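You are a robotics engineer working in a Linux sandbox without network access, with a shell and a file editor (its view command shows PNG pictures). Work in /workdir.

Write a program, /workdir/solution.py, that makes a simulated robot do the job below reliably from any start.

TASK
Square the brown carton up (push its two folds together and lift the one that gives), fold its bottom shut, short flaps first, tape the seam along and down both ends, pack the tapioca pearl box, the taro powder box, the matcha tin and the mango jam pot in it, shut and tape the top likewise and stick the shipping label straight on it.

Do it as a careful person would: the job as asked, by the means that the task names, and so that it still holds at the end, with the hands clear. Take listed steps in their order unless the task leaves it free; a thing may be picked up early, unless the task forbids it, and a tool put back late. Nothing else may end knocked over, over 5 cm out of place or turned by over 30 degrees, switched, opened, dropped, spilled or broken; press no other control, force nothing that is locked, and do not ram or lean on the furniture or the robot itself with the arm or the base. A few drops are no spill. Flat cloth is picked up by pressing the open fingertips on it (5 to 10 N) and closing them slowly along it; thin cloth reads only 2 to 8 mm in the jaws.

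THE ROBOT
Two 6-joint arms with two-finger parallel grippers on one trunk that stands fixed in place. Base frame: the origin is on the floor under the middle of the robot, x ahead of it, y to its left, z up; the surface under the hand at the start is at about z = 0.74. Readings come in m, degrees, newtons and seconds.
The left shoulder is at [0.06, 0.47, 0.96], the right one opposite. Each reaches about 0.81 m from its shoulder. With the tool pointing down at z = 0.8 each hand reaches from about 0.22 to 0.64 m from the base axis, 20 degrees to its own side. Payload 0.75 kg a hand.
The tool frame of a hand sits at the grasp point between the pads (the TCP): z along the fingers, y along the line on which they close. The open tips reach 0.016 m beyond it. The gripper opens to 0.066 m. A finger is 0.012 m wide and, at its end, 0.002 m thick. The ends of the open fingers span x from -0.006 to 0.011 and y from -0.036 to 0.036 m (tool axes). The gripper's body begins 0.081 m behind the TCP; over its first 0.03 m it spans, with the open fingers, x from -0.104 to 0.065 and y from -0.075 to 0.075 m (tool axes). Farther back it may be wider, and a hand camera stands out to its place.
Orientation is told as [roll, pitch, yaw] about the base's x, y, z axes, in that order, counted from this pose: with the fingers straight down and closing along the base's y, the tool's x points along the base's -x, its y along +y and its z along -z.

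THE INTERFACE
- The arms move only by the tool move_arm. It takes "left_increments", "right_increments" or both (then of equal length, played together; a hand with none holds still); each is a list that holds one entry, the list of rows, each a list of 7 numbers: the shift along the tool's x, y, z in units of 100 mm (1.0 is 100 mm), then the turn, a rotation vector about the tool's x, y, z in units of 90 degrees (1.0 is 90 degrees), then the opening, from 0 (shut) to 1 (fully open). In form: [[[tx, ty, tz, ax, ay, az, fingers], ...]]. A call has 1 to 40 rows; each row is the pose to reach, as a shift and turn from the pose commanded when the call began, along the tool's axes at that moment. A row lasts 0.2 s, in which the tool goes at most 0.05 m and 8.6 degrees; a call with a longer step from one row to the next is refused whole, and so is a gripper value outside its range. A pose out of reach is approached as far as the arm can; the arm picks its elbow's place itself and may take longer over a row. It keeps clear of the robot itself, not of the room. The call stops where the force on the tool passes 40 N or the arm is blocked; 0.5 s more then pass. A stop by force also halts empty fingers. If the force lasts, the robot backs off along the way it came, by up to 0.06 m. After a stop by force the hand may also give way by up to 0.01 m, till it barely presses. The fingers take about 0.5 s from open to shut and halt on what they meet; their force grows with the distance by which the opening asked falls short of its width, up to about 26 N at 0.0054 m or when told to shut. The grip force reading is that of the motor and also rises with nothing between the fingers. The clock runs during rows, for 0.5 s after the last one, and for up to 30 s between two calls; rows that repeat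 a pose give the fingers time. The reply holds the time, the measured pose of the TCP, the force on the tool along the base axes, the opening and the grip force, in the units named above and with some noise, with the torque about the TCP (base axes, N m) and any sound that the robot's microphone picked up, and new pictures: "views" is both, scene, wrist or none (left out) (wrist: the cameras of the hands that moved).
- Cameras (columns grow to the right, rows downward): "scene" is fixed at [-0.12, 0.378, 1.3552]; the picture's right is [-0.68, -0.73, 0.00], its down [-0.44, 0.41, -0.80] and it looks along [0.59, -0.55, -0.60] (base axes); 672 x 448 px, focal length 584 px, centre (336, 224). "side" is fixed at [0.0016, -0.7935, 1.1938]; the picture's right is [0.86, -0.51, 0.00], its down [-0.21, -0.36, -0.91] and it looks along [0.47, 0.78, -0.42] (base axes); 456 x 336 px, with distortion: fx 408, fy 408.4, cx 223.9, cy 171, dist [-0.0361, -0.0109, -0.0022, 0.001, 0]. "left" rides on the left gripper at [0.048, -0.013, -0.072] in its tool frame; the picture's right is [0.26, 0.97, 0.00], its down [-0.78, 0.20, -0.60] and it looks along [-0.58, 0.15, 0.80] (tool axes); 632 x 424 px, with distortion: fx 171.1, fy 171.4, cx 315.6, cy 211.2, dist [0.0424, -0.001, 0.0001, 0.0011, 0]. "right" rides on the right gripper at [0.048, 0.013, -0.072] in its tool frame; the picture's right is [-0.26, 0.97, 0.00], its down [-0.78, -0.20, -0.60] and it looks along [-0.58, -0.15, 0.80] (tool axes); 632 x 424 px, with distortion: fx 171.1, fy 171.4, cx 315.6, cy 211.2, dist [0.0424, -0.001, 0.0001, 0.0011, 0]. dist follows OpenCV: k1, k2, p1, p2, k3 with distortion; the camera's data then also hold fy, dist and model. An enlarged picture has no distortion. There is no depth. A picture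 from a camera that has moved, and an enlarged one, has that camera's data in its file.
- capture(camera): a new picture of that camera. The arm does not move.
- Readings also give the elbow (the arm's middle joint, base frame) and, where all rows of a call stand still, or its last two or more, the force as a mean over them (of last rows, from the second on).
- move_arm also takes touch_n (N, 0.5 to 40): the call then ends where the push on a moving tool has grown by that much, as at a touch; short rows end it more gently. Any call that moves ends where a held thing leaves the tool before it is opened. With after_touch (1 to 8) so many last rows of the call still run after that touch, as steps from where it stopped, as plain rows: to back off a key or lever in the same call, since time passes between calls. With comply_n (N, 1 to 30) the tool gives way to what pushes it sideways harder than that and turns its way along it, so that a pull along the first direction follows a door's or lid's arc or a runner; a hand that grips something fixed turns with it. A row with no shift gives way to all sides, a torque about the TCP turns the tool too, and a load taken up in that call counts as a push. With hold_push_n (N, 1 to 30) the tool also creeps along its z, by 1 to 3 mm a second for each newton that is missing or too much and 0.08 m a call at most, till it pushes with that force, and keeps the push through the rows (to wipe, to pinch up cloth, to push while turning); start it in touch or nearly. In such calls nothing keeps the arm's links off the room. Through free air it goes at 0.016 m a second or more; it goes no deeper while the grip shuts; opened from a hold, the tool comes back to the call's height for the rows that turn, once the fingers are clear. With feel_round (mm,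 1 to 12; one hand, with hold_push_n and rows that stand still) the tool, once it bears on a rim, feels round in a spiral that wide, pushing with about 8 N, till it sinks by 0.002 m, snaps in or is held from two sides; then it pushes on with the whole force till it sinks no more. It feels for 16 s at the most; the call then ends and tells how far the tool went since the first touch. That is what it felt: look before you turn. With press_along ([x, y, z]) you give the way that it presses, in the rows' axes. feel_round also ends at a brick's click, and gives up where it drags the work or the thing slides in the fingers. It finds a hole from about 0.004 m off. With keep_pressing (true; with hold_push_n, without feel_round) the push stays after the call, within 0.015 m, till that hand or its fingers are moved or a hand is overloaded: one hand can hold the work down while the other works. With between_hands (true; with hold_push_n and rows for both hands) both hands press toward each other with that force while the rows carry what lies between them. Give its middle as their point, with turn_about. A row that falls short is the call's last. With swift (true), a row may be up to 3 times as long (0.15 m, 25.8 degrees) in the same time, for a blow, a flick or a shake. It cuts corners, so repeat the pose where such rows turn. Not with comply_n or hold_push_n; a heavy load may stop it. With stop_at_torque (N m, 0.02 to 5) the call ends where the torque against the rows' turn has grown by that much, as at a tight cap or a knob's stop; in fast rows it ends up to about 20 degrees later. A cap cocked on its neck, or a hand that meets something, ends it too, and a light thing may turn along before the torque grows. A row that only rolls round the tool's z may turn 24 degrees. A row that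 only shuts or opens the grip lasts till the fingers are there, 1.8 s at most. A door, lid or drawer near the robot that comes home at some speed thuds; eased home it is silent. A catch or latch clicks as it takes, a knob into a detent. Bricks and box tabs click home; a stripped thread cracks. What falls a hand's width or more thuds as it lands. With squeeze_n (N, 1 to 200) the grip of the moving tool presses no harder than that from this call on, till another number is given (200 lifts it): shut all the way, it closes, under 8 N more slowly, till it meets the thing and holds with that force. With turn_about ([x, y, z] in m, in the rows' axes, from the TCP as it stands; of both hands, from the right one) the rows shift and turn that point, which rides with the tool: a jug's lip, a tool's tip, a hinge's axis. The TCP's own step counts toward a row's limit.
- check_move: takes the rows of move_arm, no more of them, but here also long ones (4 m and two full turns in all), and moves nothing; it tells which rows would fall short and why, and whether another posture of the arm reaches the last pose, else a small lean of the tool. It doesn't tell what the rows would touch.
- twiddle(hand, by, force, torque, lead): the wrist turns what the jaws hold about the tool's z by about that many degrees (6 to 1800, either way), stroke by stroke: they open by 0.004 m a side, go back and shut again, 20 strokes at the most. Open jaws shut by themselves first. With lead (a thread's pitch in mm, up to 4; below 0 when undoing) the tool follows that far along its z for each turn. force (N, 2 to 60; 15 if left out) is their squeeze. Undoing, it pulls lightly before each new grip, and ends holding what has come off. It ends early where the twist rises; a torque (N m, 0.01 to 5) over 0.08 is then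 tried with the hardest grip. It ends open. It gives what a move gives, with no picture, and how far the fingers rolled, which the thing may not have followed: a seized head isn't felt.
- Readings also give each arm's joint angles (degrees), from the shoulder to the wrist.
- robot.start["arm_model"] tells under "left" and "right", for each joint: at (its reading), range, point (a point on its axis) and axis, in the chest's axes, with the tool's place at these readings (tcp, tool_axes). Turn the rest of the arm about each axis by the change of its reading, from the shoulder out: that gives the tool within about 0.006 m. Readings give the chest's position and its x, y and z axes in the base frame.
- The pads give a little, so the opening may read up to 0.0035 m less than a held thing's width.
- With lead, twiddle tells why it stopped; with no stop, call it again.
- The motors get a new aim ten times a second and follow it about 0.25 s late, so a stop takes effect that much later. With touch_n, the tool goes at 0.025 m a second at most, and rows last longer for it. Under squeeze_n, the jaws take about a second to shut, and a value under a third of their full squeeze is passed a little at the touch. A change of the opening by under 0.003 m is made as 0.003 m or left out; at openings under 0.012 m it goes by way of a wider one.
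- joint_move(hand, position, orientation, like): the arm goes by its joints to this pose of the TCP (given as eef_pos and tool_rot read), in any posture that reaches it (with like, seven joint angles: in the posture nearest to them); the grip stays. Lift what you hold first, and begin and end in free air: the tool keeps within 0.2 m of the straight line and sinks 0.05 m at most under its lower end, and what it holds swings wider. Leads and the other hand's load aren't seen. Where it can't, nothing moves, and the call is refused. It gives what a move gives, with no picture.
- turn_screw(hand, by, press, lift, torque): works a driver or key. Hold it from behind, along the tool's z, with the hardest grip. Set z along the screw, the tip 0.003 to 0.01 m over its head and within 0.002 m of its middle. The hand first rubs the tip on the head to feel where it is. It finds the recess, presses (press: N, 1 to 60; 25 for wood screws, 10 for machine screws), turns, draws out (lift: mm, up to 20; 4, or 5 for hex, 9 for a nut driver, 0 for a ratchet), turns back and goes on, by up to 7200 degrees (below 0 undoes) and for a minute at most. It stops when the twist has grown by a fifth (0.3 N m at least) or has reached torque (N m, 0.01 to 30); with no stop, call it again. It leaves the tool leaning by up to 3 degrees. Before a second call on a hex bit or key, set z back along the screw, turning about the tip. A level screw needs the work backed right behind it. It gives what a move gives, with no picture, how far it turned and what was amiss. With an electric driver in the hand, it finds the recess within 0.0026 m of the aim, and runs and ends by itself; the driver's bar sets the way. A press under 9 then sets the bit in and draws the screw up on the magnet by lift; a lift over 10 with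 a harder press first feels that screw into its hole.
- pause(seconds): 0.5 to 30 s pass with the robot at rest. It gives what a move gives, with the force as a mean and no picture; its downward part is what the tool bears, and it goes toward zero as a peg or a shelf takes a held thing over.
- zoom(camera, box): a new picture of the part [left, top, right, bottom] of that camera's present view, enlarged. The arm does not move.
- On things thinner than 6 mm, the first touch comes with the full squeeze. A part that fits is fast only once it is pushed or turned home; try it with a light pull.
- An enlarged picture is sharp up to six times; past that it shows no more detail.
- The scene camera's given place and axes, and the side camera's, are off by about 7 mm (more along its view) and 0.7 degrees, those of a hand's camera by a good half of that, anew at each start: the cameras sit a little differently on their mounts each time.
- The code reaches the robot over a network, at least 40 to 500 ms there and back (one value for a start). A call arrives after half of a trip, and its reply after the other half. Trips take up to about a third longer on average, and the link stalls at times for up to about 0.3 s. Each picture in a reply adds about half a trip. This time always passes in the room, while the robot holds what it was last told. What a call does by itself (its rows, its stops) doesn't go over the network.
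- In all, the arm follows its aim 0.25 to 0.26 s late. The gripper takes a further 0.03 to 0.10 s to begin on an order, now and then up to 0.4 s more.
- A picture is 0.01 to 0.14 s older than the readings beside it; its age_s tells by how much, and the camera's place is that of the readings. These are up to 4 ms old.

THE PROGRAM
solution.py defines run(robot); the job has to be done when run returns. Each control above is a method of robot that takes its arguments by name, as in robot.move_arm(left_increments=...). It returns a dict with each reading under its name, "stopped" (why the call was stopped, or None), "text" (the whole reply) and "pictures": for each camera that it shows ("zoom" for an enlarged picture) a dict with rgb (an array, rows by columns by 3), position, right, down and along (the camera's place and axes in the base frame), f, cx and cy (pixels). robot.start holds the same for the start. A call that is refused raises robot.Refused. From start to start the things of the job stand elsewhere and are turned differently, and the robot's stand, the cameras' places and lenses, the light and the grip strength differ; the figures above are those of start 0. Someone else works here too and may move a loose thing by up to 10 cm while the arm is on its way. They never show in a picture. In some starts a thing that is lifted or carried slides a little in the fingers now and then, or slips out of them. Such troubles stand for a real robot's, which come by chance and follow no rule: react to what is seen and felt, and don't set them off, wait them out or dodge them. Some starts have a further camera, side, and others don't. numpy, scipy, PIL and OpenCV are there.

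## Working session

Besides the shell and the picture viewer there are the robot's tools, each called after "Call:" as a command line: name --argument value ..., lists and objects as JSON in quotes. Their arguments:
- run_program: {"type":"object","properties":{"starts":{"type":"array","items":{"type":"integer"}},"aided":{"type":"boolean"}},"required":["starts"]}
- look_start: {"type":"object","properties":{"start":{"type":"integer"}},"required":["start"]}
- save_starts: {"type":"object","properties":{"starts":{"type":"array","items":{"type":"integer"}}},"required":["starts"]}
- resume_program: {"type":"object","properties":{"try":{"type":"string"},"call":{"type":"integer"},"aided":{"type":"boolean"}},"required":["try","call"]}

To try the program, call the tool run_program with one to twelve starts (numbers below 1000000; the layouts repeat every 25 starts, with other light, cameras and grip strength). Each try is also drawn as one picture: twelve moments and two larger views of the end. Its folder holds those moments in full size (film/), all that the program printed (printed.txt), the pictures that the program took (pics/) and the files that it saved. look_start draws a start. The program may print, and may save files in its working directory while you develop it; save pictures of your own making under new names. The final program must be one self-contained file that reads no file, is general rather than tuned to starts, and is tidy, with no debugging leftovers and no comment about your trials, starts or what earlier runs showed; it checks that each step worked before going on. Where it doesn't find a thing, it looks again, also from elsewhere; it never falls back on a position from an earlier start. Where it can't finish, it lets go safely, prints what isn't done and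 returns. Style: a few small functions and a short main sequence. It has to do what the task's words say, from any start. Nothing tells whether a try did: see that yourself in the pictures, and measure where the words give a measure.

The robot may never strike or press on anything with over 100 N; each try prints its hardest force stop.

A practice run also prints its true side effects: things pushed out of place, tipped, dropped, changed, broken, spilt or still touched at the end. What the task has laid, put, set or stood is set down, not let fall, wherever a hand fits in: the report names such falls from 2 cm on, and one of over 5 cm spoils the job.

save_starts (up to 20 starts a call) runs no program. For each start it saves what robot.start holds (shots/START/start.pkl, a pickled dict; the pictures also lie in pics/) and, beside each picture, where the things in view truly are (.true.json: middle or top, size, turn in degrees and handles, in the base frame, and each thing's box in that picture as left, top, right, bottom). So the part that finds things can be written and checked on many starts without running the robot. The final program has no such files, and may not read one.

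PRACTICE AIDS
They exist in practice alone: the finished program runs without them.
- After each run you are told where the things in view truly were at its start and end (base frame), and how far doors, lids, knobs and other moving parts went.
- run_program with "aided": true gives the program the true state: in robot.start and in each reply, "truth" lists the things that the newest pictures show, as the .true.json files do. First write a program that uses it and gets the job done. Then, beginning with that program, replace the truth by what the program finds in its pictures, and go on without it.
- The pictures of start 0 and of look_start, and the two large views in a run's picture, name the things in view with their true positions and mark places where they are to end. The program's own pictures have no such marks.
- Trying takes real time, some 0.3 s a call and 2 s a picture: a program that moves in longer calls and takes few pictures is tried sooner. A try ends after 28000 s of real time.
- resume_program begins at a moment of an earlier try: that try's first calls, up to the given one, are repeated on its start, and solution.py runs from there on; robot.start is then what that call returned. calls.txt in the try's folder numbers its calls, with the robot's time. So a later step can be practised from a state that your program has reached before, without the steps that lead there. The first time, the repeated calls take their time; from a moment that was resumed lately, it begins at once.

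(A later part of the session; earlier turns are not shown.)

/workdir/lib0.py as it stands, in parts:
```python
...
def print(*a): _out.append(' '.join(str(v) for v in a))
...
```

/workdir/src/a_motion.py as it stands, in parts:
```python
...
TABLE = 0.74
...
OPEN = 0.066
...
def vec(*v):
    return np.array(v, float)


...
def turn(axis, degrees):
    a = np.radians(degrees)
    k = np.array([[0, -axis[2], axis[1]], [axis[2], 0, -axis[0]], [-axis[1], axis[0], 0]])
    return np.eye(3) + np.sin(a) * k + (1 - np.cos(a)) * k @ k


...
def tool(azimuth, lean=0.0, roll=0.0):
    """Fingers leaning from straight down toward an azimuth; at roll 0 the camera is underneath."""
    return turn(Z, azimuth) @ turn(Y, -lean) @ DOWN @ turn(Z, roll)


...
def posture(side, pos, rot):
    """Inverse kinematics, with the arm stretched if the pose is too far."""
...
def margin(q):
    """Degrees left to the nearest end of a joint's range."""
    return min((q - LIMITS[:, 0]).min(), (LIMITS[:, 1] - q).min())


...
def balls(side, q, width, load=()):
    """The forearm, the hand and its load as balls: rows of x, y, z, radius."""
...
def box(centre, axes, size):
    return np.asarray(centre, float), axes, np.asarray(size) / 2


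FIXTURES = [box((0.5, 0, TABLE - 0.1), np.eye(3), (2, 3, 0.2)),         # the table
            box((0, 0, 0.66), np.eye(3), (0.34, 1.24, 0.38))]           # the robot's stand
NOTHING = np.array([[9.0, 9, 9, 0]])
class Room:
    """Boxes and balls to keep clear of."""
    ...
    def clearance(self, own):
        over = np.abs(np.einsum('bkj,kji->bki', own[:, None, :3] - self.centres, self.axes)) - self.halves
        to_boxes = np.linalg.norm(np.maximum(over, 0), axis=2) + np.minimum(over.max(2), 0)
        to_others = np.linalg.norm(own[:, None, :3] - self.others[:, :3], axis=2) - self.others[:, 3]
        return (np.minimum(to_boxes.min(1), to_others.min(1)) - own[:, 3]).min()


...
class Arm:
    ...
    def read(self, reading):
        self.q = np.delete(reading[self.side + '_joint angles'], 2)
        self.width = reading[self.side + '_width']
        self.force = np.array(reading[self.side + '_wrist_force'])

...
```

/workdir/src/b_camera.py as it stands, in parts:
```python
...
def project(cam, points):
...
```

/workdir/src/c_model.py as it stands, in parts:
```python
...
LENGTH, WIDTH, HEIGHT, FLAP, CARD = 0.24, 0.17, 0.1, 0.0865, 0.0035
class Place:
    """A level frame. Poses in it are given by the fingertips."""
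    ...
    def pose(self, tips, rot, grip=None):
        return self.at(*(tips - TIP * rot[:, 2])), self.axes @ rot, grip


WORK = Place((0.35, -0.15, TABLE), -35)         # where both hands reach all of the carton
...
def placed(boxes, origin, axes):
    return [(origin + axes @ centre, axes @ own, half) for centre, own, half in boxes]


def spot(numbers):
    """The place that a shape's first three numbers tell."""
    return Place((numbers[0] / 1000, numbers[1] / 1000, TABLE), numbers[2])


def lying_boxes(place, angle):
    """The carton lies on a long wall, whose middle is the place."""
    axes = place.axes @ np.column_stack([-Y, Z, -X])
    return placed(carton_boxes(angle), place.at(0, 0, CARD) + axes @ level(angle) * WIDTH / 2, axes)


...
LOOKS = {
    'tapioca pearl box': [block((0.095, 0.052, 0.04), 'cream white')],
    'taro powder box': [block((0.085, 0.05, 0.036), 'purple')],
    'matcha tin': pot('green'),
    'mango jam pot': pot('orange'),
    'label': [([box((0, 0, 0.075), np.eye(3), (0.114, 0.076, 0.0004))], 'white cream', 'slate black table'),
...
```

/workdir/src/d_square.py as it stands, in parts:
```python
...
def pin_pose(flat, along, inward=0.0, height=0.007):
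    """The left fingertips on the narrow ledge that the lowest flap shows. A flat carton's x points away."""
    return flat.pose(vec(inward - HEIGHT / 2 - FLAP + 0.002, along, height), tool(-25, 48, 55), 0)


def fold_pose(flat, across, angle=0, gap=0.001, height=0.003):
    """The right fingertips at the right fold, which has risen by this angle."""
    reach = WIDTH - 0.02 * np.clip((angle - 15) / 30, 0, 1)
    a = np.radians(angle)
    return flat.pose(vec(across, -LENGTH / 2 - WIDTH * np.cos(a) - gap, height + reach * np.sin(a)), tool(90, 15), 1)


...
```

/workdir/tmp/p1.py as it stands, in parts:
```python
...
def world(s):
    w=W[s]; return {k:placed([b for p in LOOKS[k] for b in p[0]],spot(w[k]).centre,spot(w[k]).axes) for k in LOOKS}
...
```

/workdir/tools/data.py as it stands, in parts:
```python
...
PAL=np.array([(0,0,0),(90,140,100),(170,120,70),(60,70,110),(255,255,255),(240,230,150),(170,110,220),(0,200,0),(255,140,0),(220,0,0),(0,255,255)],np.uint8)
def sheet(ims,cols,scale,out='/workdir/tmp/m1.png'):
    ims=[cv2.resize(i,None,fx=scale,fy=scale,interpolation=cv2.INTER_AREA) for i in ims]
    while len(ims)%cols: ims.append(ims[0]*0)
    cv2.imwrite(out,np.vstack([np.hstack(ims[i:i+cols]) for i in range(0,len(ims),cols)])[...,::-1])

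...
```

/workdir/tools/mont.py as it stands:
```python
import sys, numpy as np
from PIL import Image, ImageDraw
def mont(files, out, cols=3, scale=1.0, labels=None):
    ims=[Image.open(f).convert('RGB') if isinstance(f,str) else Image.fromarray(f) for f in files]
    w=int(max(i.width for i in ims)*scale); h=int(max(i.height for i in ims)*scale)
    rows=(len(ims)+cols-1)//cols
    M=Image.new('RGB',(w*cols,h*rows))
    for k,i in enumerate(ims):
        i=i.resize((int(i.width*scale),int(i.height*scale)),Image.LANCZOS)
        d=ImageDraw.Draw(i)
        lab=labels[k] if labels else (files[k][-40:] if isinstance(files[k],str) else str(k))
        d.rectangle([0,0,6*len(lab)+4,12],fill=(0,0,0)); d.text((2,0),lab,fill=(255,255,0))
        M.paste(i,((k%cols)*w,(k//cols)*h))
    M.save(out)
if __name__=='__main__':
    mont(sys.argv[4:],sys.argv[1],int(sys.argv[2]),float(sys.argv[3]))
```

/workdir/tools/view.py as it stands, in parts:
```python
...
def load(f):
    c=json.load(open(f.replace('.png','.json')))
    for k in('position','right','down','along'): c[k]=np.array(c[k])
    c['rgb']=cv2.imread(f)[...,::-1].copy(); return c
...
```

```bash
cd /workdir && cat tools/dev.py tmp/p2.py exp/e6.py exp/e31.py exp/e32.py exp/e33.py; python3 -c "
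import pickle,numpy as np
w=pickle.load(open('tmp/world.pkl','rb'))
for k,v in w.items(): print(k,' '.join(f'{n[:4]}({int(x[0])},{int(x[1])},{int(x[2])})' for n,x in v.items()))
"
```

```text
import sys,glob,pickle,json
src=''.join(open(f).read() for f in sorted(glob.glob('/workdir/src/[a-y]_*.py')))
exec(compile(src,'src','exec'))
np.set_printoptions(precision=3, suppress=True, linewidth=200)
def getlog(run): return pickle.load(open(f'/workdir/runs/{run}/log.pkl','rb'))
def loadpic(f):
    c=json.load(open(f.replace('.png','.json')))
    for k in('position','right','down','along'): c[k]=np.array(c[k])
    c['rgb']=cv2.imread(f)[...,::-1].copy(); return c
exec(open('/workdir/tmp/p1.py').read().split("for s in range(25)")[0])
import itertools
def pts(angle):
    H=hull(Place((0,0,0),0),angle); return H[::3,:3]
FL=pts(2); FL=FL[(abs(FL[:,0])>.13)|(FL[:,1]>.115)|(FL[:,1]<-.285)]; OP=pts(110); OP=OP[(OP[:,1]>.11)&(OP[:,2]<.1)]
at=lambda f,P:np.c_[f.centre+P@f.axes.T,0*P[:,0]]
def mid(n): return spot(n).at(0,-.085,0)
for s in range(25):
    T=world(s); n0=W[s]['flat']; fixed=T['label'][1:]+T['tape gun'][:13]; room=Room(fixed+FIXTURES[1:],NOTHING); G=sum((T[k] for k in GOODS),[])
    c0=room.clearance(at(spot(n0),FL)); C=[]
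    for x,y,yaw in itertools.product(range(420,521,10),range(-220,-39,10),range(-15,26,5)):
        n=vec(x,y,yaw); C.append((np.abs(at(spot(n),FL[::8])-at(spot(n0),FL[::8])).max(),n))
    C.sort(key=lambda c:c[0]); out=None
    for d,n in [(0,n0)]+C:
        f=spot(n)
        if room.clearance(at(f,FL))<min(.008,c0) or room.clearance(at(f,OP))<.008: continue
        if min(room.clearance(at(spot(n0+(n-n0)*t),FL)) for t in(.25,.5,.75))<min(.004,c0): continue
        pins=[a for a in(0,.02,.04,.06) if (lambda m,c:m>8 and c>.003)(*ez('left',[pin_pose(f,a,0.004)],fixed))]
        if not pins: continue
        folds=[a for a in(-.03,-.06,-.09,0) if (lambda m,c:m>10 and c>.004)(*ez('right',[fold_pose(f,a,gap=.012),fold_pose(f,a,110)],fixed))]
        if folds: out=d,n,pins,folds; break
    if out:
        d,n,pins,folds=out; hit=[k[:4] for k in GOODS if min(Room(T[k],NOTHING).clearance(at(spot(n0+(n-n0)*t),FL)) for t in(.25,.5,.75,1))<.008 or Room(T[k],NOTHING).clearance(at(spot(n),OP))<.01]
        print(s,n0,'c0 %.0f'%(c0*1e3),'->',n,'%.0f'%(d*1e3),pins,folds,hit)
    else: print(s,n0,'NONE')
def carton():
    c=vec(*TRUTH['brown carton']['centre']); c[2]=TABLE
    u=level(TRUTH['brown carton']['yaw']); return c,u,np.cross(Z,u)
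tip=lambda p,Rm:p-Rm[:,2]*TIP
def main(rig):
    usecal(rig,9); L,R=rig.left,rig.right
    c,u,v=carton()
    RR=tool(0,0); m=c-.085*Y
    rig.swing(R,tip(m+.08*Z,RR),RR); rig.go(R,tip(m+.013*Z,RR),step=.012)
    R.push=-4*Z; rig.go(R,tip(m+.008*Z,RR)); show(rig,'press',R)
    rig.go(R,tip(m+.008*Z+.08*X+.015*Y,RR),step=.01); show(rig,'drag',R); snap(rig); angles()
    R.push=0*Z; rig.go(R,tip(m+.1*Z+.08*X+.015*Y,RR)); snap(rig); angles()
    c,u,v=carton()
    RR=tool(20,47,90); lo=RR[:,1]*(-np.sign(RR[2,1]))*.034
    e=c+.09*u-.1365*v
    rig.swing(R,tip(e-.015*v+.1*Z,RR)-lo,RR)
    RL=tool(-90,35); h=c-.105*u
    rig.swing(L,tip(h+.1*Z,RL),RL); rig.go(L,tip(h+.012*Z,RL),step=.012); L.push=-12*Z; rig.go(L,tip(h+.009*Z,RL)); show(rig,'hold',L)
    rig.go(R,tip(e-.015*v+.006*Z,RR)-lo,step=.01); show(rig,'pre',R)
    w=level(20)
    for d in(0,.01,.02,.04,.06,.08,.1):
        rig.go(R,tip(e+d*w+.006*Z,RR)-lo,step=.005); show(rig,f'in{d}',R); snap(rig,'right' if d in(.01,.04) else 'scene'); angles()
    rig.go(R,tip(e-.02*w+.008*Z,RR)-lo,step=.01); snap(rig); angles()
def main(rig):
    resume(rig,'065_start9',340); L,R=rig.left,rig.right; H=.1035
    rig.move({a:[(a.aim[0]+.13*Z,None,None)] for a in(L,R)})
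    rim=truerim(rig,H); fold_short_flaps(rig,rim,128); snap(rig); angles('short')
    rim=truerim(rig,H); fold_long_flaps(rig,rim); snap(rig); angles('long'); show(rig,'',L)
    top=truerim(rig,H+CARD); rig.things['carton']=[box(top.at(0,0,-.054),top.axes,(.247,.177,.107))]
    home=Place((.326,-.55,.769),10); take_gun(rig,home); g=truegrasp(rig); carry_gun(R,g)
    log(tape_seam(rig,top,g)); zoomat(rig,'side',top.at(-.1,0,0),80); zoomat(rig,'scene',top.at(0,0,0),130); angles('taped')
    L.push=0*Z; rig.go(L,L.aim[0]+.06*Z); g=truegrasp(rig); put_gun_back(rig,home,g); t=truegun(rig); log(t.centre,t.yaw); snap(rig); angles('end')
def main(rig):
    resume(rig,'066_start9',399); L,R=rig.left,rig.right; H=.1035; arm=R
    top=truerim(rig,H+CARD); rig.things['carton']=[box(top.at(0,0,-.054),top.axes,(.247,.177,.107))]
    grasp=truegrasp(rig); carry_gun(R,grasp)
    def roll(points,push,step=.008):
        arm.push=top.axes@push; r=rig.move({arm:[gun_pose(top,grasp,*p) for p in points]},step=step); rollerat(rig,top,points[-1]); return rig.heard(r,'rip')
    rig.travel(arm, *gun_pose(top, grasp, END + 0.025, 0.05, 100))
    roll([(END + 0.025, -0.04, 120), (END + 0.012, -0.055, 135)], 0 * X, 0.025)
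    for force in range(3, 10):
        if roll([(END - 0.002, -0.06 + force / 1000, 135)], -force * X, 0.004): break
    for z in(-.045,-.035,-.025,-.015,-.002): roll([(END - 0.002, z, 135)], Z - (force + 1) * X)
    roll([(END - 0.001, 0.01, 130), (END - 0.008, 0.018, 125), (END - 0.018, 0.017, 120)], Z - 2 * X)
    roll([(END - 0.02, 0.012, 120)], -2 * X - 6 * Z)
    roll([(0.07, 0.012, 100), (0.01, 0.012, 85)], -1.5 * X - 6 * Z)
    hold_aside(rig, top)
    roll([(-0.06, 0.012, 65), (-0.105, 0.012, 45), (-0.125, 0.012, 35)], -0.5 * X - 5 * Z)
    roll([(-0.142, 0.008, 30)], -Z)
    roll([(-0.142, -0.006, 30), (-0.13, -0.006, 30)], 0 * X)
    roll([(0.008 - END, -0.007, 30)], 5 * X)
    for z in(-.016,-.026,-.036,-.046): roll([(0.008 - END, z, 30)], 5 * X - Z)
    roll([(-END - 0.025, -0.045, 40)], 0 * X)
    for z in(-.02,0,.02,.04,.06,.09): roll([(-END - 0.04, z, 45)], 0 * X, 0.015)
def main(rig):
    resume(rig,'066_start9',399); L,R=rig.left,rig.right; H=.1035; arm=R
    top=truerim(rig,H+CARD); rig.things['carton']=[box(top.at(0,0,-.054),top.axes,(.247,.177,.107))]
    g=truegrasp(rig); carry_gun(R,g); log(tape_seam(rig,top,g))
    L.push=0*Z; rig.go(L,L.aim[0]+.06*Z); put_gun_back(rig,Place((.326,-.55,.769),10)); t=truegun(rig); log(t.centre,t.yaw); snap(rig); angles('end')
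    t=TRUTH['shipping label']; lab=Place(t['centre'],t['yaw']+90); log('call',rig.n)
    rot=tool(0,68,90); score('left',[lab.pose(vec(-.09,0,.01),rot)])
    rig.travel(L,*lab.pose(vec(-.1,0,.015),rot,.5)); zoomat(rig,'left',lab.at(-.03,0,0),70); zoomat(rig,'scene',lab.at(-.03,0,0),60)
    rig.move({L:[lab.pose(vec(-.043,0,0),rot)]},step=.008); zoomat(rig,'scene',lab.at(-.03,0,0),60)
    rig.go(L,grip=0); show(rig,'pinch',L); zoomat(rig,'scene',lab.at(-.03,0,0),60)
    for d in((-.06,0,.005),(-.1,0,.02),(-.16,0,.05)):
        rig.move({L:[lab.pose(vec(*d),rot)]},step=.008); show(rig,'pull',L); zoomat(rig,'scene',lab.at(d[0],0,0),60); log(TRUTH['shipping label'])
    snap(rig,'left')Traceback (most recent call last):
  File "<string>", line 4, in <module>
    for k,v in w.items(): print(k,' '.join(f'{n[:4]}({int(x[0])},{int(x[1])},{int(x[2])})' for n,x in v.items()))
                                  ~~~~~~~~^^^^^^^^^^^^^^^^^^^^^^^^^^^^^^^^^^^^^^^^^^^^^^^^^^^^^^^^^^^^^^^^^^^^^^
  File "<string>", line 4, in <genexpr>
    for k,v in w.items(): print(k,' '.join(f'{n[:4]}({int(x[0])},{int(x[1])},{int(x[2])})' for n,x in v.items()))
                                                          ~^^^
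KeyError: 0
```

View /workdir/start0/pics/000_scene.png

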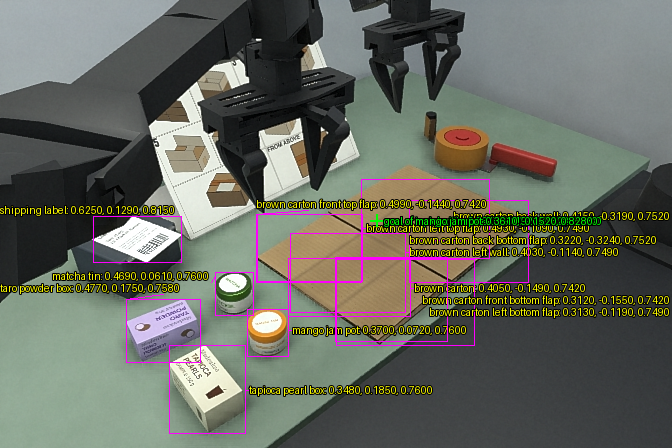

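```bash
cd /workdir && cat tmp/p1.py; python3 -c "
import pickle,numpy as np
w=pickle.load(open('tmp/world.pkl','rb'))
print(w[0]['board'])
for k,v in w.items(): print(k,' '.join(f'{n[:4]}({int(x[0])},{int(x[1])},{int(x[2])})' for n,x in v.items() if n!='board'), v['board']['centre'], v['board']['yaw'], v['board']['size'])
"
```

```text
exec(open('/workdir/tools/dev.py').read())
W=pickle.load(open('tmp/world.pkl','rb'))
def world(s):
    w=W[s]; return {k:placed([b for p in LOOKS[k] for b in p[0]],spot(w[k]).centre,spot(w[k]).axes) for k in LOOKS}
def ez(side,poses,boxes):
    Q=[posture(side,*p[:2]) for p in poses]; m=min(map(margin,Q))
    room=Room(FIXTURES[1:]+boxes,NOTHING); return m,min(room.clearance(balls(side,q,OPEN*p[2])) for q,p in zip(Q,poses))
def hull(flat,angle):
    m=Model(lambda n:[(lying_boxes(flat,angle),'','')],[0],[1],.02); P=m.edges([0])[0]; return np.c_[P,0*P[:,0]]
for s in range(25):
    T=world(s); fixed=T['label']+T['tape gun']; G=sum((T[k] for k in GOODS),[]); f=spot(W[s]['flat'])
    line=f'{s:2d} {W[s]["flat"]} pin '
    for a in(-.06,-.02,.02,.06,.1):
        P=[pin_pose(f,a,0.004),pin_pose(f,a,height=.07)]; m,c=ez('left',P,fixed); _,c2=ez('left',P,G); line+=f'{m:3.0f}/{min(c*1e3,99):3.0f}/{min(c2*1e3,99):3.0f} '
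    P=[fold_pose(f,-.03,gap=.012),fold_pose(f,-.03,gap=.012,height=.1)]+[fold_pose(f,-.03,a) for a in(30,60,90,110)]; m,c=ez('right',P,fixed); line+=f'fold {m:3.0f}/{c*1e3:3.0f} '
    H=hull(f,110); line+='open %3.0f %3.0f'%(Room(fixed,NOTHING).clearance(H)*1e3,Room(G,NOTHING).clearance(H)*1e3)
    print(line)
{'name': 'leaflet', 'centre': [0.753, -0.176, 0.873], 'size': [0.42, 0.193, 0.265], 'yaw': -88.0, 'tilt': 0, 'foot_top_z': [0.74, 1.005]}
0 flat(405,-149,3) tape(396,-589,12) labe(625,129,19) tapi(348,185,176) taro(477,175,81) matc(469,61,-174) mang(370,72,-117) [0.753, -0.176, 0.873] -88.0 [0.42, 0.193, 0.265]Traceback (most recent call last):
  File "<string>", line 5, in <module>
    for k,v in w.items(): print(k,' '.join(f'{n[:4]}({int(x[0])},{int(x[1])},{int(x[2])})' for n,x in v.items() if n!='board'), v['board']['centre'], v['board']['yaw'], v['board']['size'])
                                                                                                                                ~~~~~~~~~~^^^^^^^^^^
TypeError: 'NoneType' object is not subscriptable
```

```bash
cd /workdir && cat > tmp/w1.py <<'EOF'
exec(open('/workdir/tools/dev.py').read())
W=pickle.load(open('tmp/world.pkl','rb'))
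for k,v in W.items():
    b=v['board']
    print(k,' '.join(f'{n[:4]}({int(x[0])},{int(x[1])},{int(x[2])})' for n,x in v.items() if n!='board'), b and (b['centre'][:2], b['yaw']))
def px(p): return (int((0.5-p[1])*220),int((0.85-p[0])*220))
def poly(im,b,col):
    c,a,h=b; P=[c+a@(h*vec(i,j,k)) for i in(-1,1) for j in(-1,1) for k in(-1,1)]
    cv2.fillConvexPoly(im,cv2.convexHull(np.array([px(p) for p in P])),col)
ims=[]
for s,w in W.items():
    im=np.full((160,280,3),255,np.uint8)
    for b in lying_boxes(spot(w['flat']),2): poly(im,b,(200,150,100))
    for k,col in zip(LOOKS,[(220,220,120),(170,110,220),(0,160,0),(255,140,0),(60,70,110),(220,0,0)]):
        for b in placed([b for p in LOOKS[k] for b in p[0]],spot(w[k]).centre,spot(w[k]).axes): poly(im,b,col)
    if w['board']: poly(im,box(w['board']['centre'],turn(Z,w['board']['yaw']),w['board']['size']),(180,180,180))
    cv2.line(im,px((.175,.6)),px((.175,-.8)),(0,0,0)); cv2.circle(im,px(WORK.centre),2,(0,0,255),-1)
    cv2.putText(im,str(s),(2,14),0,.5,(0,0,0)); cv2.rectangle(im,(0,0),(279,159),(0,0,0)); ims.append(im)
cv2.imwrite('tmp/m1.png',np.vstack([np.hstack(ims[i:i+5]) for i in range(0,25,5)])[...,::-1])
EOF
python3 tmp/w1.py
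```

```text
0 flat(405,-149,3) tape(396,-589,12) labe(625,129,19) tapi(348,185,176) taro(477,175,81) matc(469,61,-174) mang(370,72,-117) ([0.753, -0.176], -88.0)
1 flat(435,-125,28) tape(436,-551,22) labe(590,153,-33) tapi(321,245,-9) taro(352,101,67) matc(465,144,144) mang(601,278,63) None
2 flat(365,-142,20) tape(361,-565,2) labe(582,110,-18) tapi(346,150,42) taro(224,114,-103) matc(457,60,-95) mang(294,315,16) None
3 flat(440,-105,0) tape(380,-548,10) labe(605,140,0) tapi(311,120,-105) taro(411,244,79) matc(443,141,53) mang(523,271,62) ([0.819, -0.24], -90.0)
4 flat(390,-155,0) tape(330,-598,10) labe(555,90,0) tapi(361,68,8) taro(583,-25,-10) matc(513,220,-114) mang(294,175,174) ([0.769, -0.29], -90.0)
5 flat(414,-86,13) tape(368,-545,26) labe(547,207,7) tapi(298,167,-92) taro(330,341,78) matc(393,105,157) mang(487,375,149) None
6 flat(424,-96,0) tape(395,-506,13) labe(666,119,-22) tapi(343,208,73) taro(399,312,-16) matc(543,244,76) mang(462,106,127) None
7 flat(391,-183,19) tape(336,-661,23) labe(603,41,-19) tapi(312,67,28) taro(413,25,-99) matc(345,171,-125) mang(454,136,55) None
8 flat(518,-234,-4) tape(341,-652,11) labe(601,72,21) tapi(445,26,144) taro(309,53,-179) matc(618,-57,-35) mang(396,203,-12) None
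9 flat(390,-105,0) tape(330,-548,10) labe(555,140,0) tapi(250,88,-162) taro(399,269,6) matc(445,90,-90) mang(379,181,-120) ([0.769, -0.24], -90.0)
10 flat(466,-115,0) tape(418,-539,17) labe(653,184,-5) tapi(535,59,0) taro(463,322,-72) matc(562,185,-155) mang(341,191,-175) None
11 flat(351,-109,9) tape(332,-570,-4) labe(577,166,10) tapi(471,86,93) taro(355,346,-26) matc(327,196,133) mang(374,91,-83) None
12 flat(440,-205,0) tape(380,-648,10) labe(605,40,0) tapi(325,10,-86) taro(476,10,-106) matc(441,136,-56) mang(317,123,134) None
13 flat(467,-66,11) tape(332,-510,-11) labe(540,155,-13) tapi(327,265,156) taro(317,115,-103) matc(434,184,-80) mang(532,280,70) None
14 flat(340,-72,11) tape(367,-495,32) labe(548,142,-3) tapi(343,202,-176) taro(416,121,164) matc(392,293,3) mang(489,290,-67) None
15 flat(430,-181,17) tape(470,-620,34) labe(576,63,10) tapi(554,233,4) taro(365,37,128) matc(632,-84,42) mang(324,145,70) None
16 flat(440,-105,0) tape(389,-539,10) labe(605,140,0) tapi(352,228,178) taro(408,86,-107) matc(305,124,27) mang(485,246,-111) None
17 flat(505,-151,3) tape(402,-565,17) labe(651,131,24) tapi(399,216,129) taro(538,78,83) matc(621,297,153) mang(359,91,-119) None
18 flat(483,-193,25) tape(456,-587,15) labe(602,49,16) tapi(314,137,133) taro(342,5,-86) matc(445,7,104) mang(442,173,-87) None
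19 flat(440,-105,0) tape(379,-546,4) labe(605,140,0) tapi(340,72,-75) taro(453,104,110) matc(360,214,-53) mang(457,226,-172) None
20 flat(423,-142,30) tape(338,-554,3) labe(656,104,10) tapi(300,129,-70) taro(418,182,100) matc(534,153,130) mang(514,299,-112) None
21 flat(440,-55,0) tape(380,-498,10) labe(605,190,0) tapi(486,232,38) taro(477,341,94) matc(516,120,89) mang(383,266,-119) ([0.819, -0.19], -90.0)
22 flat(396,-146,-6) tape(355,-556,11) labe(596,35,-17) tapi(356,36,12) taro(436,190,-64) matc(462,51,48) mang(586,244,141) None
23 flat(417,-135,13) tape(340,-509,0) labe(619,131,24) tapi(376,78,-114) taro(374,218,95) matc(482,99,-141) mang(487,215,-33) None
24 flat(440,-205,0) tape(380,-648,10) labe(605,40,0) tapi(331,-11,-105) taro(446,188,58) matc(437,39,-176) mang(632,-94,-115) None
```

View /workdir/tmp/m1.png

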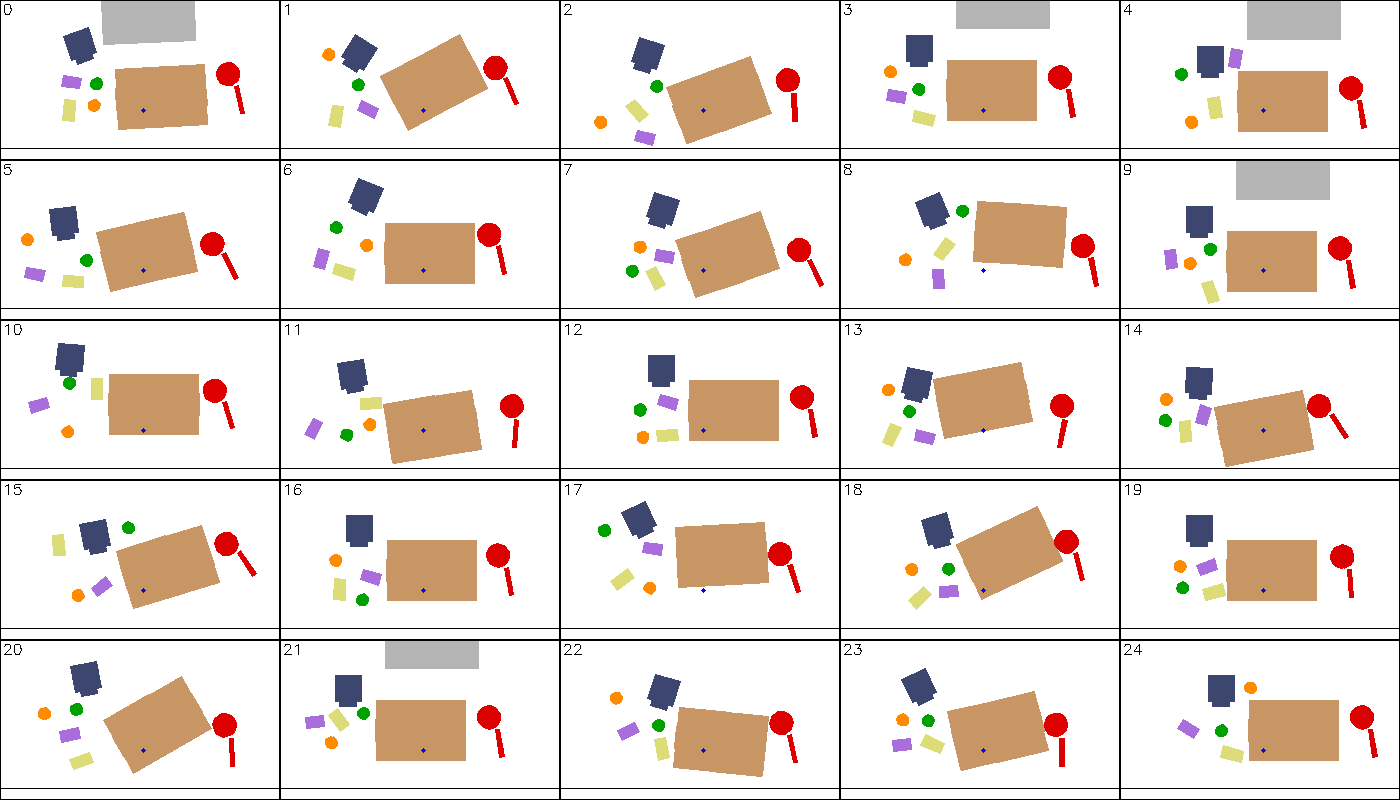

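```bash
cd /workdir
cat > tmp/w2.py <<'EOF'
exec(open('/workdir/tools/dev.py').read())
for s in range(25):
    p=pickle.load(open(f'shots/{s}/start.pkl','rb'))['pictures']['scene']
    if s==0:
        for u,v in((650,170),(385,72),(245,447)):
            d=p['along']+np.array(p['right'])*(u-p['cx'])/p['f']+np.array(p['down'])*(v-p['cy'])/p['f']; print(p['position']+d*(TABLE-p['position'][2])/d[2])
    names=[(t['name'],t['centre'],t['yaw'],t['size']) for f in glob.glob(f'shots/{s}/pics/*.true.json') for t in (lambda j:j if isinstance(j,list) else j.get('things',[]))(json.load(open(f))) if t['name'] in('leaflet',)]
    print(s,names[:1])
R=turn(Z,-90)@turn(Y,90)@tool(22,90,-90); print(np.abs(R-tool(0,22,0)).max(),np.abs(R-tool(0,22,180)).max())
for x in(.45,.46,.47):
  for y in(-.18,-.2,-.22):
    f=Place((x,y,TABLE),0); o=[]
    for al in(.03,.05,.06):
        q=posture('left',*pin_pose(f,al,.004)[:2]); q2=posture('left',*pin_pose(f,al,-.01,.12)[:2])
        o.append((round(margin(q)),round(margin(q2)),round(Room(FIXTURES[1:],NOTHING).clearance(balls('left',q,0))*1e3)))
    print(x,y,o,[round(margin(posture('right',*fold_pose(f,-.03,a)[:2]))) for a in(0,60,110)])
EOF
python3 tmp/w2.py; python3 tools/mont.py tmp/m1.png 4 .5 shots/{1,2,7,13,14,18,20,22}/pics/000_scene.png
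```

```text
[ 0.188 -0.769  0.74 ]
[ 0.897 -0.747  0.74 ]
[0.238 0.191 0.74 ]
0 []
1 []
2 []
3 []
4 []
5 []
6 []
7 []
8 []
9 []
10 []
11 []
12 []
13 []
14 []
15 []
16 []
17 []
18 []
19 []
20 []
21 []
22 []
23 []
24 []
4.967390264111466e-17 2.0
0.45 -0.18 [(5, 17, 2), (9, 22, 2), (11, 24, 2)] [35, 52, 51]
0.45 -0.2 [(-1, 11, 2), (5, 17, 2), (7, 20, 2)] [36, 53, 51]
0.45 -0.22 [(-15, 2, 2), (-1, 11, 2), (2, 15, 2)] [37, 54, 51]
0.46 -0.18 [(4, 17, 4), (9, 22, 4), (10, 24, 4)] [36, 53, 52]
0.46 -0.2 [(-2, 11, 4), (4, 17, 4), (6, 19, 4)] [37, 53, 52]
0.46 -0.22 [(-15, 0, 4), (-2, 11, 4), (1, 14, 4)] [38, 54, 52]
0.47 -0.18 [(3, 16, 8), (8, 21, 8), (10, 23, 8)] [37, 53, 52]
0.47 -0.2 [(-3, 10, 8), (3, 16, 8), (6, 19, 8)] [38, 54, 53]
0.47 -0.22 [(-15, -9, 8), (-3, 10, 8), (0, 13, 8)] [39, 55, 53]
```

View /workdir/tmp/m1.png

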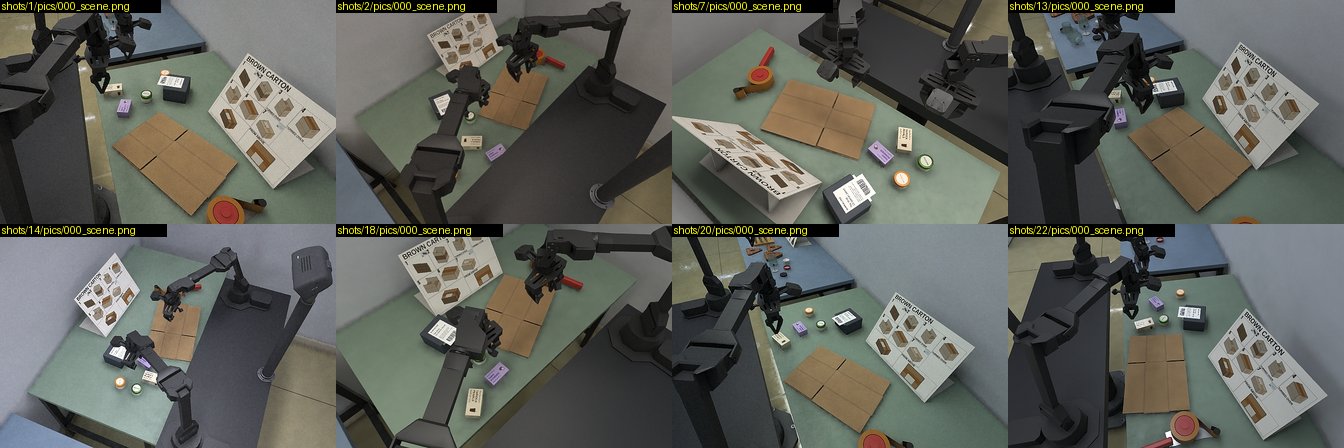

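```bash
cd /workdir && cat > tmp/w3.py <<'EOF'
exec(open('/workdir/tools/dev.py').read())
ims=[]
G=np.dstack(np.broadcast_arrays(np.arange(1.0,.1,-.005)[:,None],np.arange(.5,-.9,-.005),TABLE))
for s in range(25):
    P=pickle.load(open(f'shots/{s}/start.pkl','rb'))['pictures']; best=None
    for c in('scene','side'):
        if c not in P: continue
        cam={k:(np.array(v) if isinstance(v,list) else v) for k,v in P[c].items()}
        im=cv2.remap(cam['rgb'],project(cam,G).astype(np.float32),None,cv2.INTER_LINEAR)
        best=im if best is None else np.where((im.max(2)>best.max(2))[...,None]&(best.max(2)<60)[...,None],im,best)
    im=np.ascontiguousarray(best)
    for y in(-.7,.4): cv2.line(im,(int((.5-y)/.005),0),(int((.5-y)/.005),200),(255,0,0))
    for x in(.65,.2): cv2.line(im,(0,int((1-x)/.005)),(300,int((1-x)/.005)),(255,0,0))
    cv2.putText(im,str(s),(2,14),0,.5,(255,255,0)); ims.append(im)
cv2.imwrite('tmp/m1.png',np.vstack([np.hstack(ims[i:i+5]) for i in range(0,25,5)])[...,::-1])
EOF
python3 tmp/w3.py
```

```text
(no output)
```

View /workdir/tmp/m1.png

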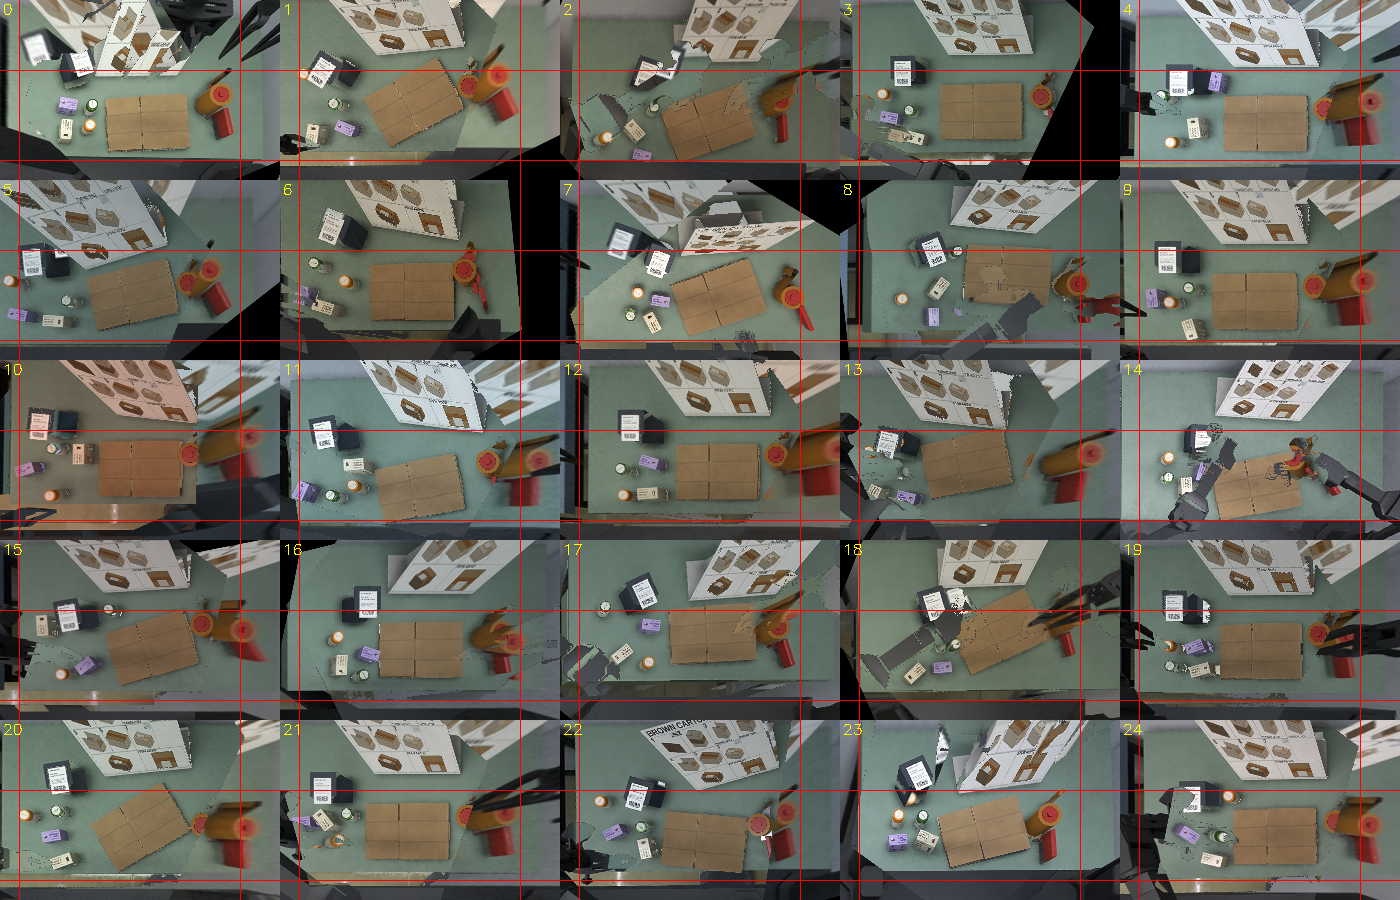

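```bash
cd /workdir && cat > tmp/w4.py <<'EOF'
exec(open('/workdir/tools/dev.py').read())
ims=[]
G=np.dstack(np.broadcast_arrays(np.arange(.85,.1,-.004)[:,None],np.arange(.25,-.6,-.004),TABLE))
for s in range(25):
    P=pickle.load(open(f'shots/{s}/start.pkl','rb'))['pictures']
    cam={k:(np.array(v) if isinstance(v,list) else v) for k,v in P['scene'].items()}
    im=np.ascontiguousarray(cv2.remap(cam['rgb'],project(cam,G).astype(np.float32),None,cv2.INTER_LINEAR))
    im=(255*(im/255.)**.7).astype(np.uint8)
    for x in(.7,.65,.6,.3,.25,.2):
        for u in range(0,212,12): cv2.line(im,(u,int((.85-x)/.004)),(u+2,int((.85-x)/.004)),(255,0,0) if round(x*100)%10==0 else (0,0,255))
    cv2.putText(im,str(s),(2,14),0,.5,(255,255,0)); ims.append(im)
ims+=[im*0]*3
cv2.imwrite('tmp/m1.png',np.vstack([np.hstack(ims[i:i+7]) for i in range(0,28,7)])[...,::-1])
EOF
python3 tmp/w4.py; ls shots/5/pics; python3 - <<'EOF'
import json
j=json.load(open('/workdir/shots/5/pics/000_scene.true.json')); print(type(j), [t['name'] for t in (j if isinstance(j,list) else j['things'])])
EOF
```

```text
000_left.json
000_left.png
000_left.true.json
000_right.json
000_right.png
000_right.true.json
000_scene.json
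000_scene.png
000_scene.true.json
000_side.json
000_side.png
000_side.true.json
<class 'dict'> ['brown carton', 'tapioca pearl box', 'brown carton inside', 'taro powder box', 'matcha tin', 'mango jam pot', 'shipping label', 'brown carton left bottom flap', 'brown carton front bottom flap', 'brown carton left wall', 'label feeder', 'brown carton back bottom flap', 'brown carton left top flap', 'brown carton front top flap', 'brown carton back wall', 'brown carton right bottom flap']
```

View /workdir/tmp/m1.png

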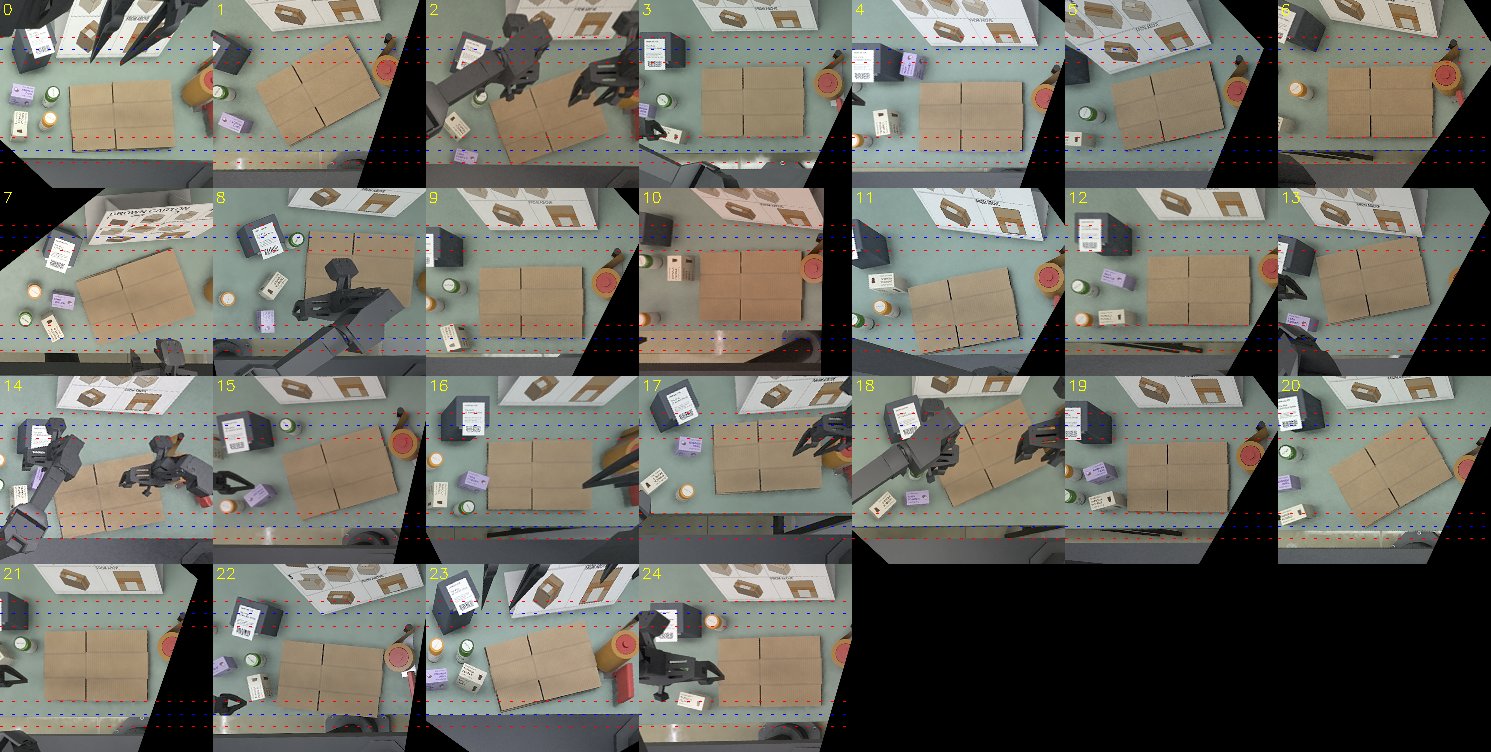

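```bash
cd /workdir
cat > tmp/w5.py <<'EOF'
exec(open('/workdir/tools/dev.py').read())
room=Room(FIXTURES[1:],NOTHING)
def ez(side,poses):
    Q=[posture(side,*p[:2]) for p in poses]
    return min(map(margin,Q)),min(room.clearance(balls(side,q,OPEN*(p[2] or 0))) for q,p in zip(Q,poses))*1e3
rot=tool(22,90,-90); a=np.radians(62); up=vec(0,-WIDTH*np.cos(a),WIDTH*np.sin(a)+CARD*1.5); edge=up+vec(-.1365,.06,0)
for yaw in(-25,-15,-5,5):
    print('yaw',yaw)
    for x in(.41,.43,.45,.47,.49):
        o=''
        for y in(-.22,-.19,-.16,-.13):
            f=Place((x,y,TABLE),yaw)
            o+=' | %3.0f/%3.0f'%ez('left',[pin_pose(f,.04,.004)])+' %3.0f/%3.0f'%ez('right',[fold_pose(f,0,a) for a in(0,60,110)])+' %3.0f/%3.0f'%ez('right',[f.pose(edge-.03*rot[:,2],rot,1),f.pose(edge+.04*X,rot,1)])
        print(x,o)
EOF
python3 tmp/w5.py
```

```text
yaw -25
0.41  |  12/ 15  16/ 30  33/-36 |  11/ 15  14/ 30  33/-36 |  12/ 15  12/ 30  33/-36 |  14/ 15  10/ 30  30/-36
0.43  |  11/ 29  17/ 50  35/-29 |  10/ 29  15/ 50  34/-29 |  10/ 29  13/ 50  33/-29 |  12/ 29  11/ 50  30/-29
0.45  |   9/ 46  19/ 70  36/ -9 |   8/ 46  17/ 70  35/ -9 |   8/ 46  15/ 70  33/ -9 |  10/ 46  13/ 70  30/ -9
0.47  |   8/ 64  20/ 90  37/  5 |   6/ 64  18/ 90  35/  5 |   6/ 64  16/ 90  33/  5 |   8/ 64  15/ 90  30/  5
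0.49  |   8/ 81  22/110  37/  5 |   5/ 83  20/110  35/  5 |   4/ 83  18/110  33/  5 |   6/ 83  17/110  30/  5
yaw -15
0.41  |  12/ -3  24/ 79  34/-36 |  17/ -3  22/ 79  36/-36 |  21/ -3  20/ 79  36/-36 |  21/ -3  18/ 79  36/-36
0.43  |  12/  7  25/ 99  34/-33 |  16/  7  23/ 99  37/-33 |  19/  7  21/ 99  37/-33 |  19/  7  20/ 99  36/-33
0.45  |  11/ 19  27/119  34/-13 |  16/ 19  25/119  38/-13 |  18/ 19  23/119  38/-13 |  17/ 19  22/119  36/-13
0.47  |   9/ 34  29/139  35/  5 |  15/ 34  27/139  39/  5 |  16/ 34  25/139  37/  5 |  16/ 34  24/139  35/  5
0.49  |   8/ 51  31/159  35/  5 |  13/ 51  29/159  39/  5 |  15/ 51  27/159  37/  5 |  14/ 51  26/159  35/  5
yaw -5
0.41  |   4/-23  32/132  22/-36 |  11/-23  30/132  28/-36 |  16/-23  28/132  33/-36 |  20/-23  27/132  38/-36
0.43  |   3/ -3  34/152  22/-29 |  10/ -3  32/152  27/-29 |  15/ -3  30/152  33/-29 |  20/ -3  29/152  39/-29
0.45  |   2/  4  36/172  22/ -9 |   9/  4  34/172  27/ -9 |  15/  4  32/172  33/ -9 |  19/  4  31/172  39/ -9
0.47  |   1/ 14  38/192  22/  5 |   8/ 14  36/192  28/  5 |  14/ 14  35/192  34/  5 |  18/ 14  33/192  39/  5
0.49  |  -1/ 29  37/212  23/  5 |   7/ 29  37/212  29/  5 |  13/ 29  37/212  35/  5 |  17/ 29  36/212  38/  5
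yaw 5
0.41  | -15/-34  39/187  10/-36 |  -0/-35  39/187  16/-36 |   8/-35  37/187  21/-36 |  13/-35  36/187  27/-36
0.43  | -15/-20  37/207  11/-17 |  -1/-18  37/207  16/-17 |   7/-18  38/207  21/-17 |  13/-18  38/207  27/-17
0.45  | -15/ -1  34/227  11/  3 |  -2/  1  35/227  16/  3 |   6/  1  35/227  22/  3 |  12/  1  36/227  27/  3
0.47  | -15/  5  32/247  13/  5 |  -4/  4  32/247  18/  5 |   5/  4  33/247  23/  5 |  11/  4  33/247  28/  5
0.49  | -15/ 13  29/267   9/  5 |  -7/ 15  30/267  15/  5 |   4/ 15  30/267  20/  5 |  10/ 15  30/267  25/  5
```

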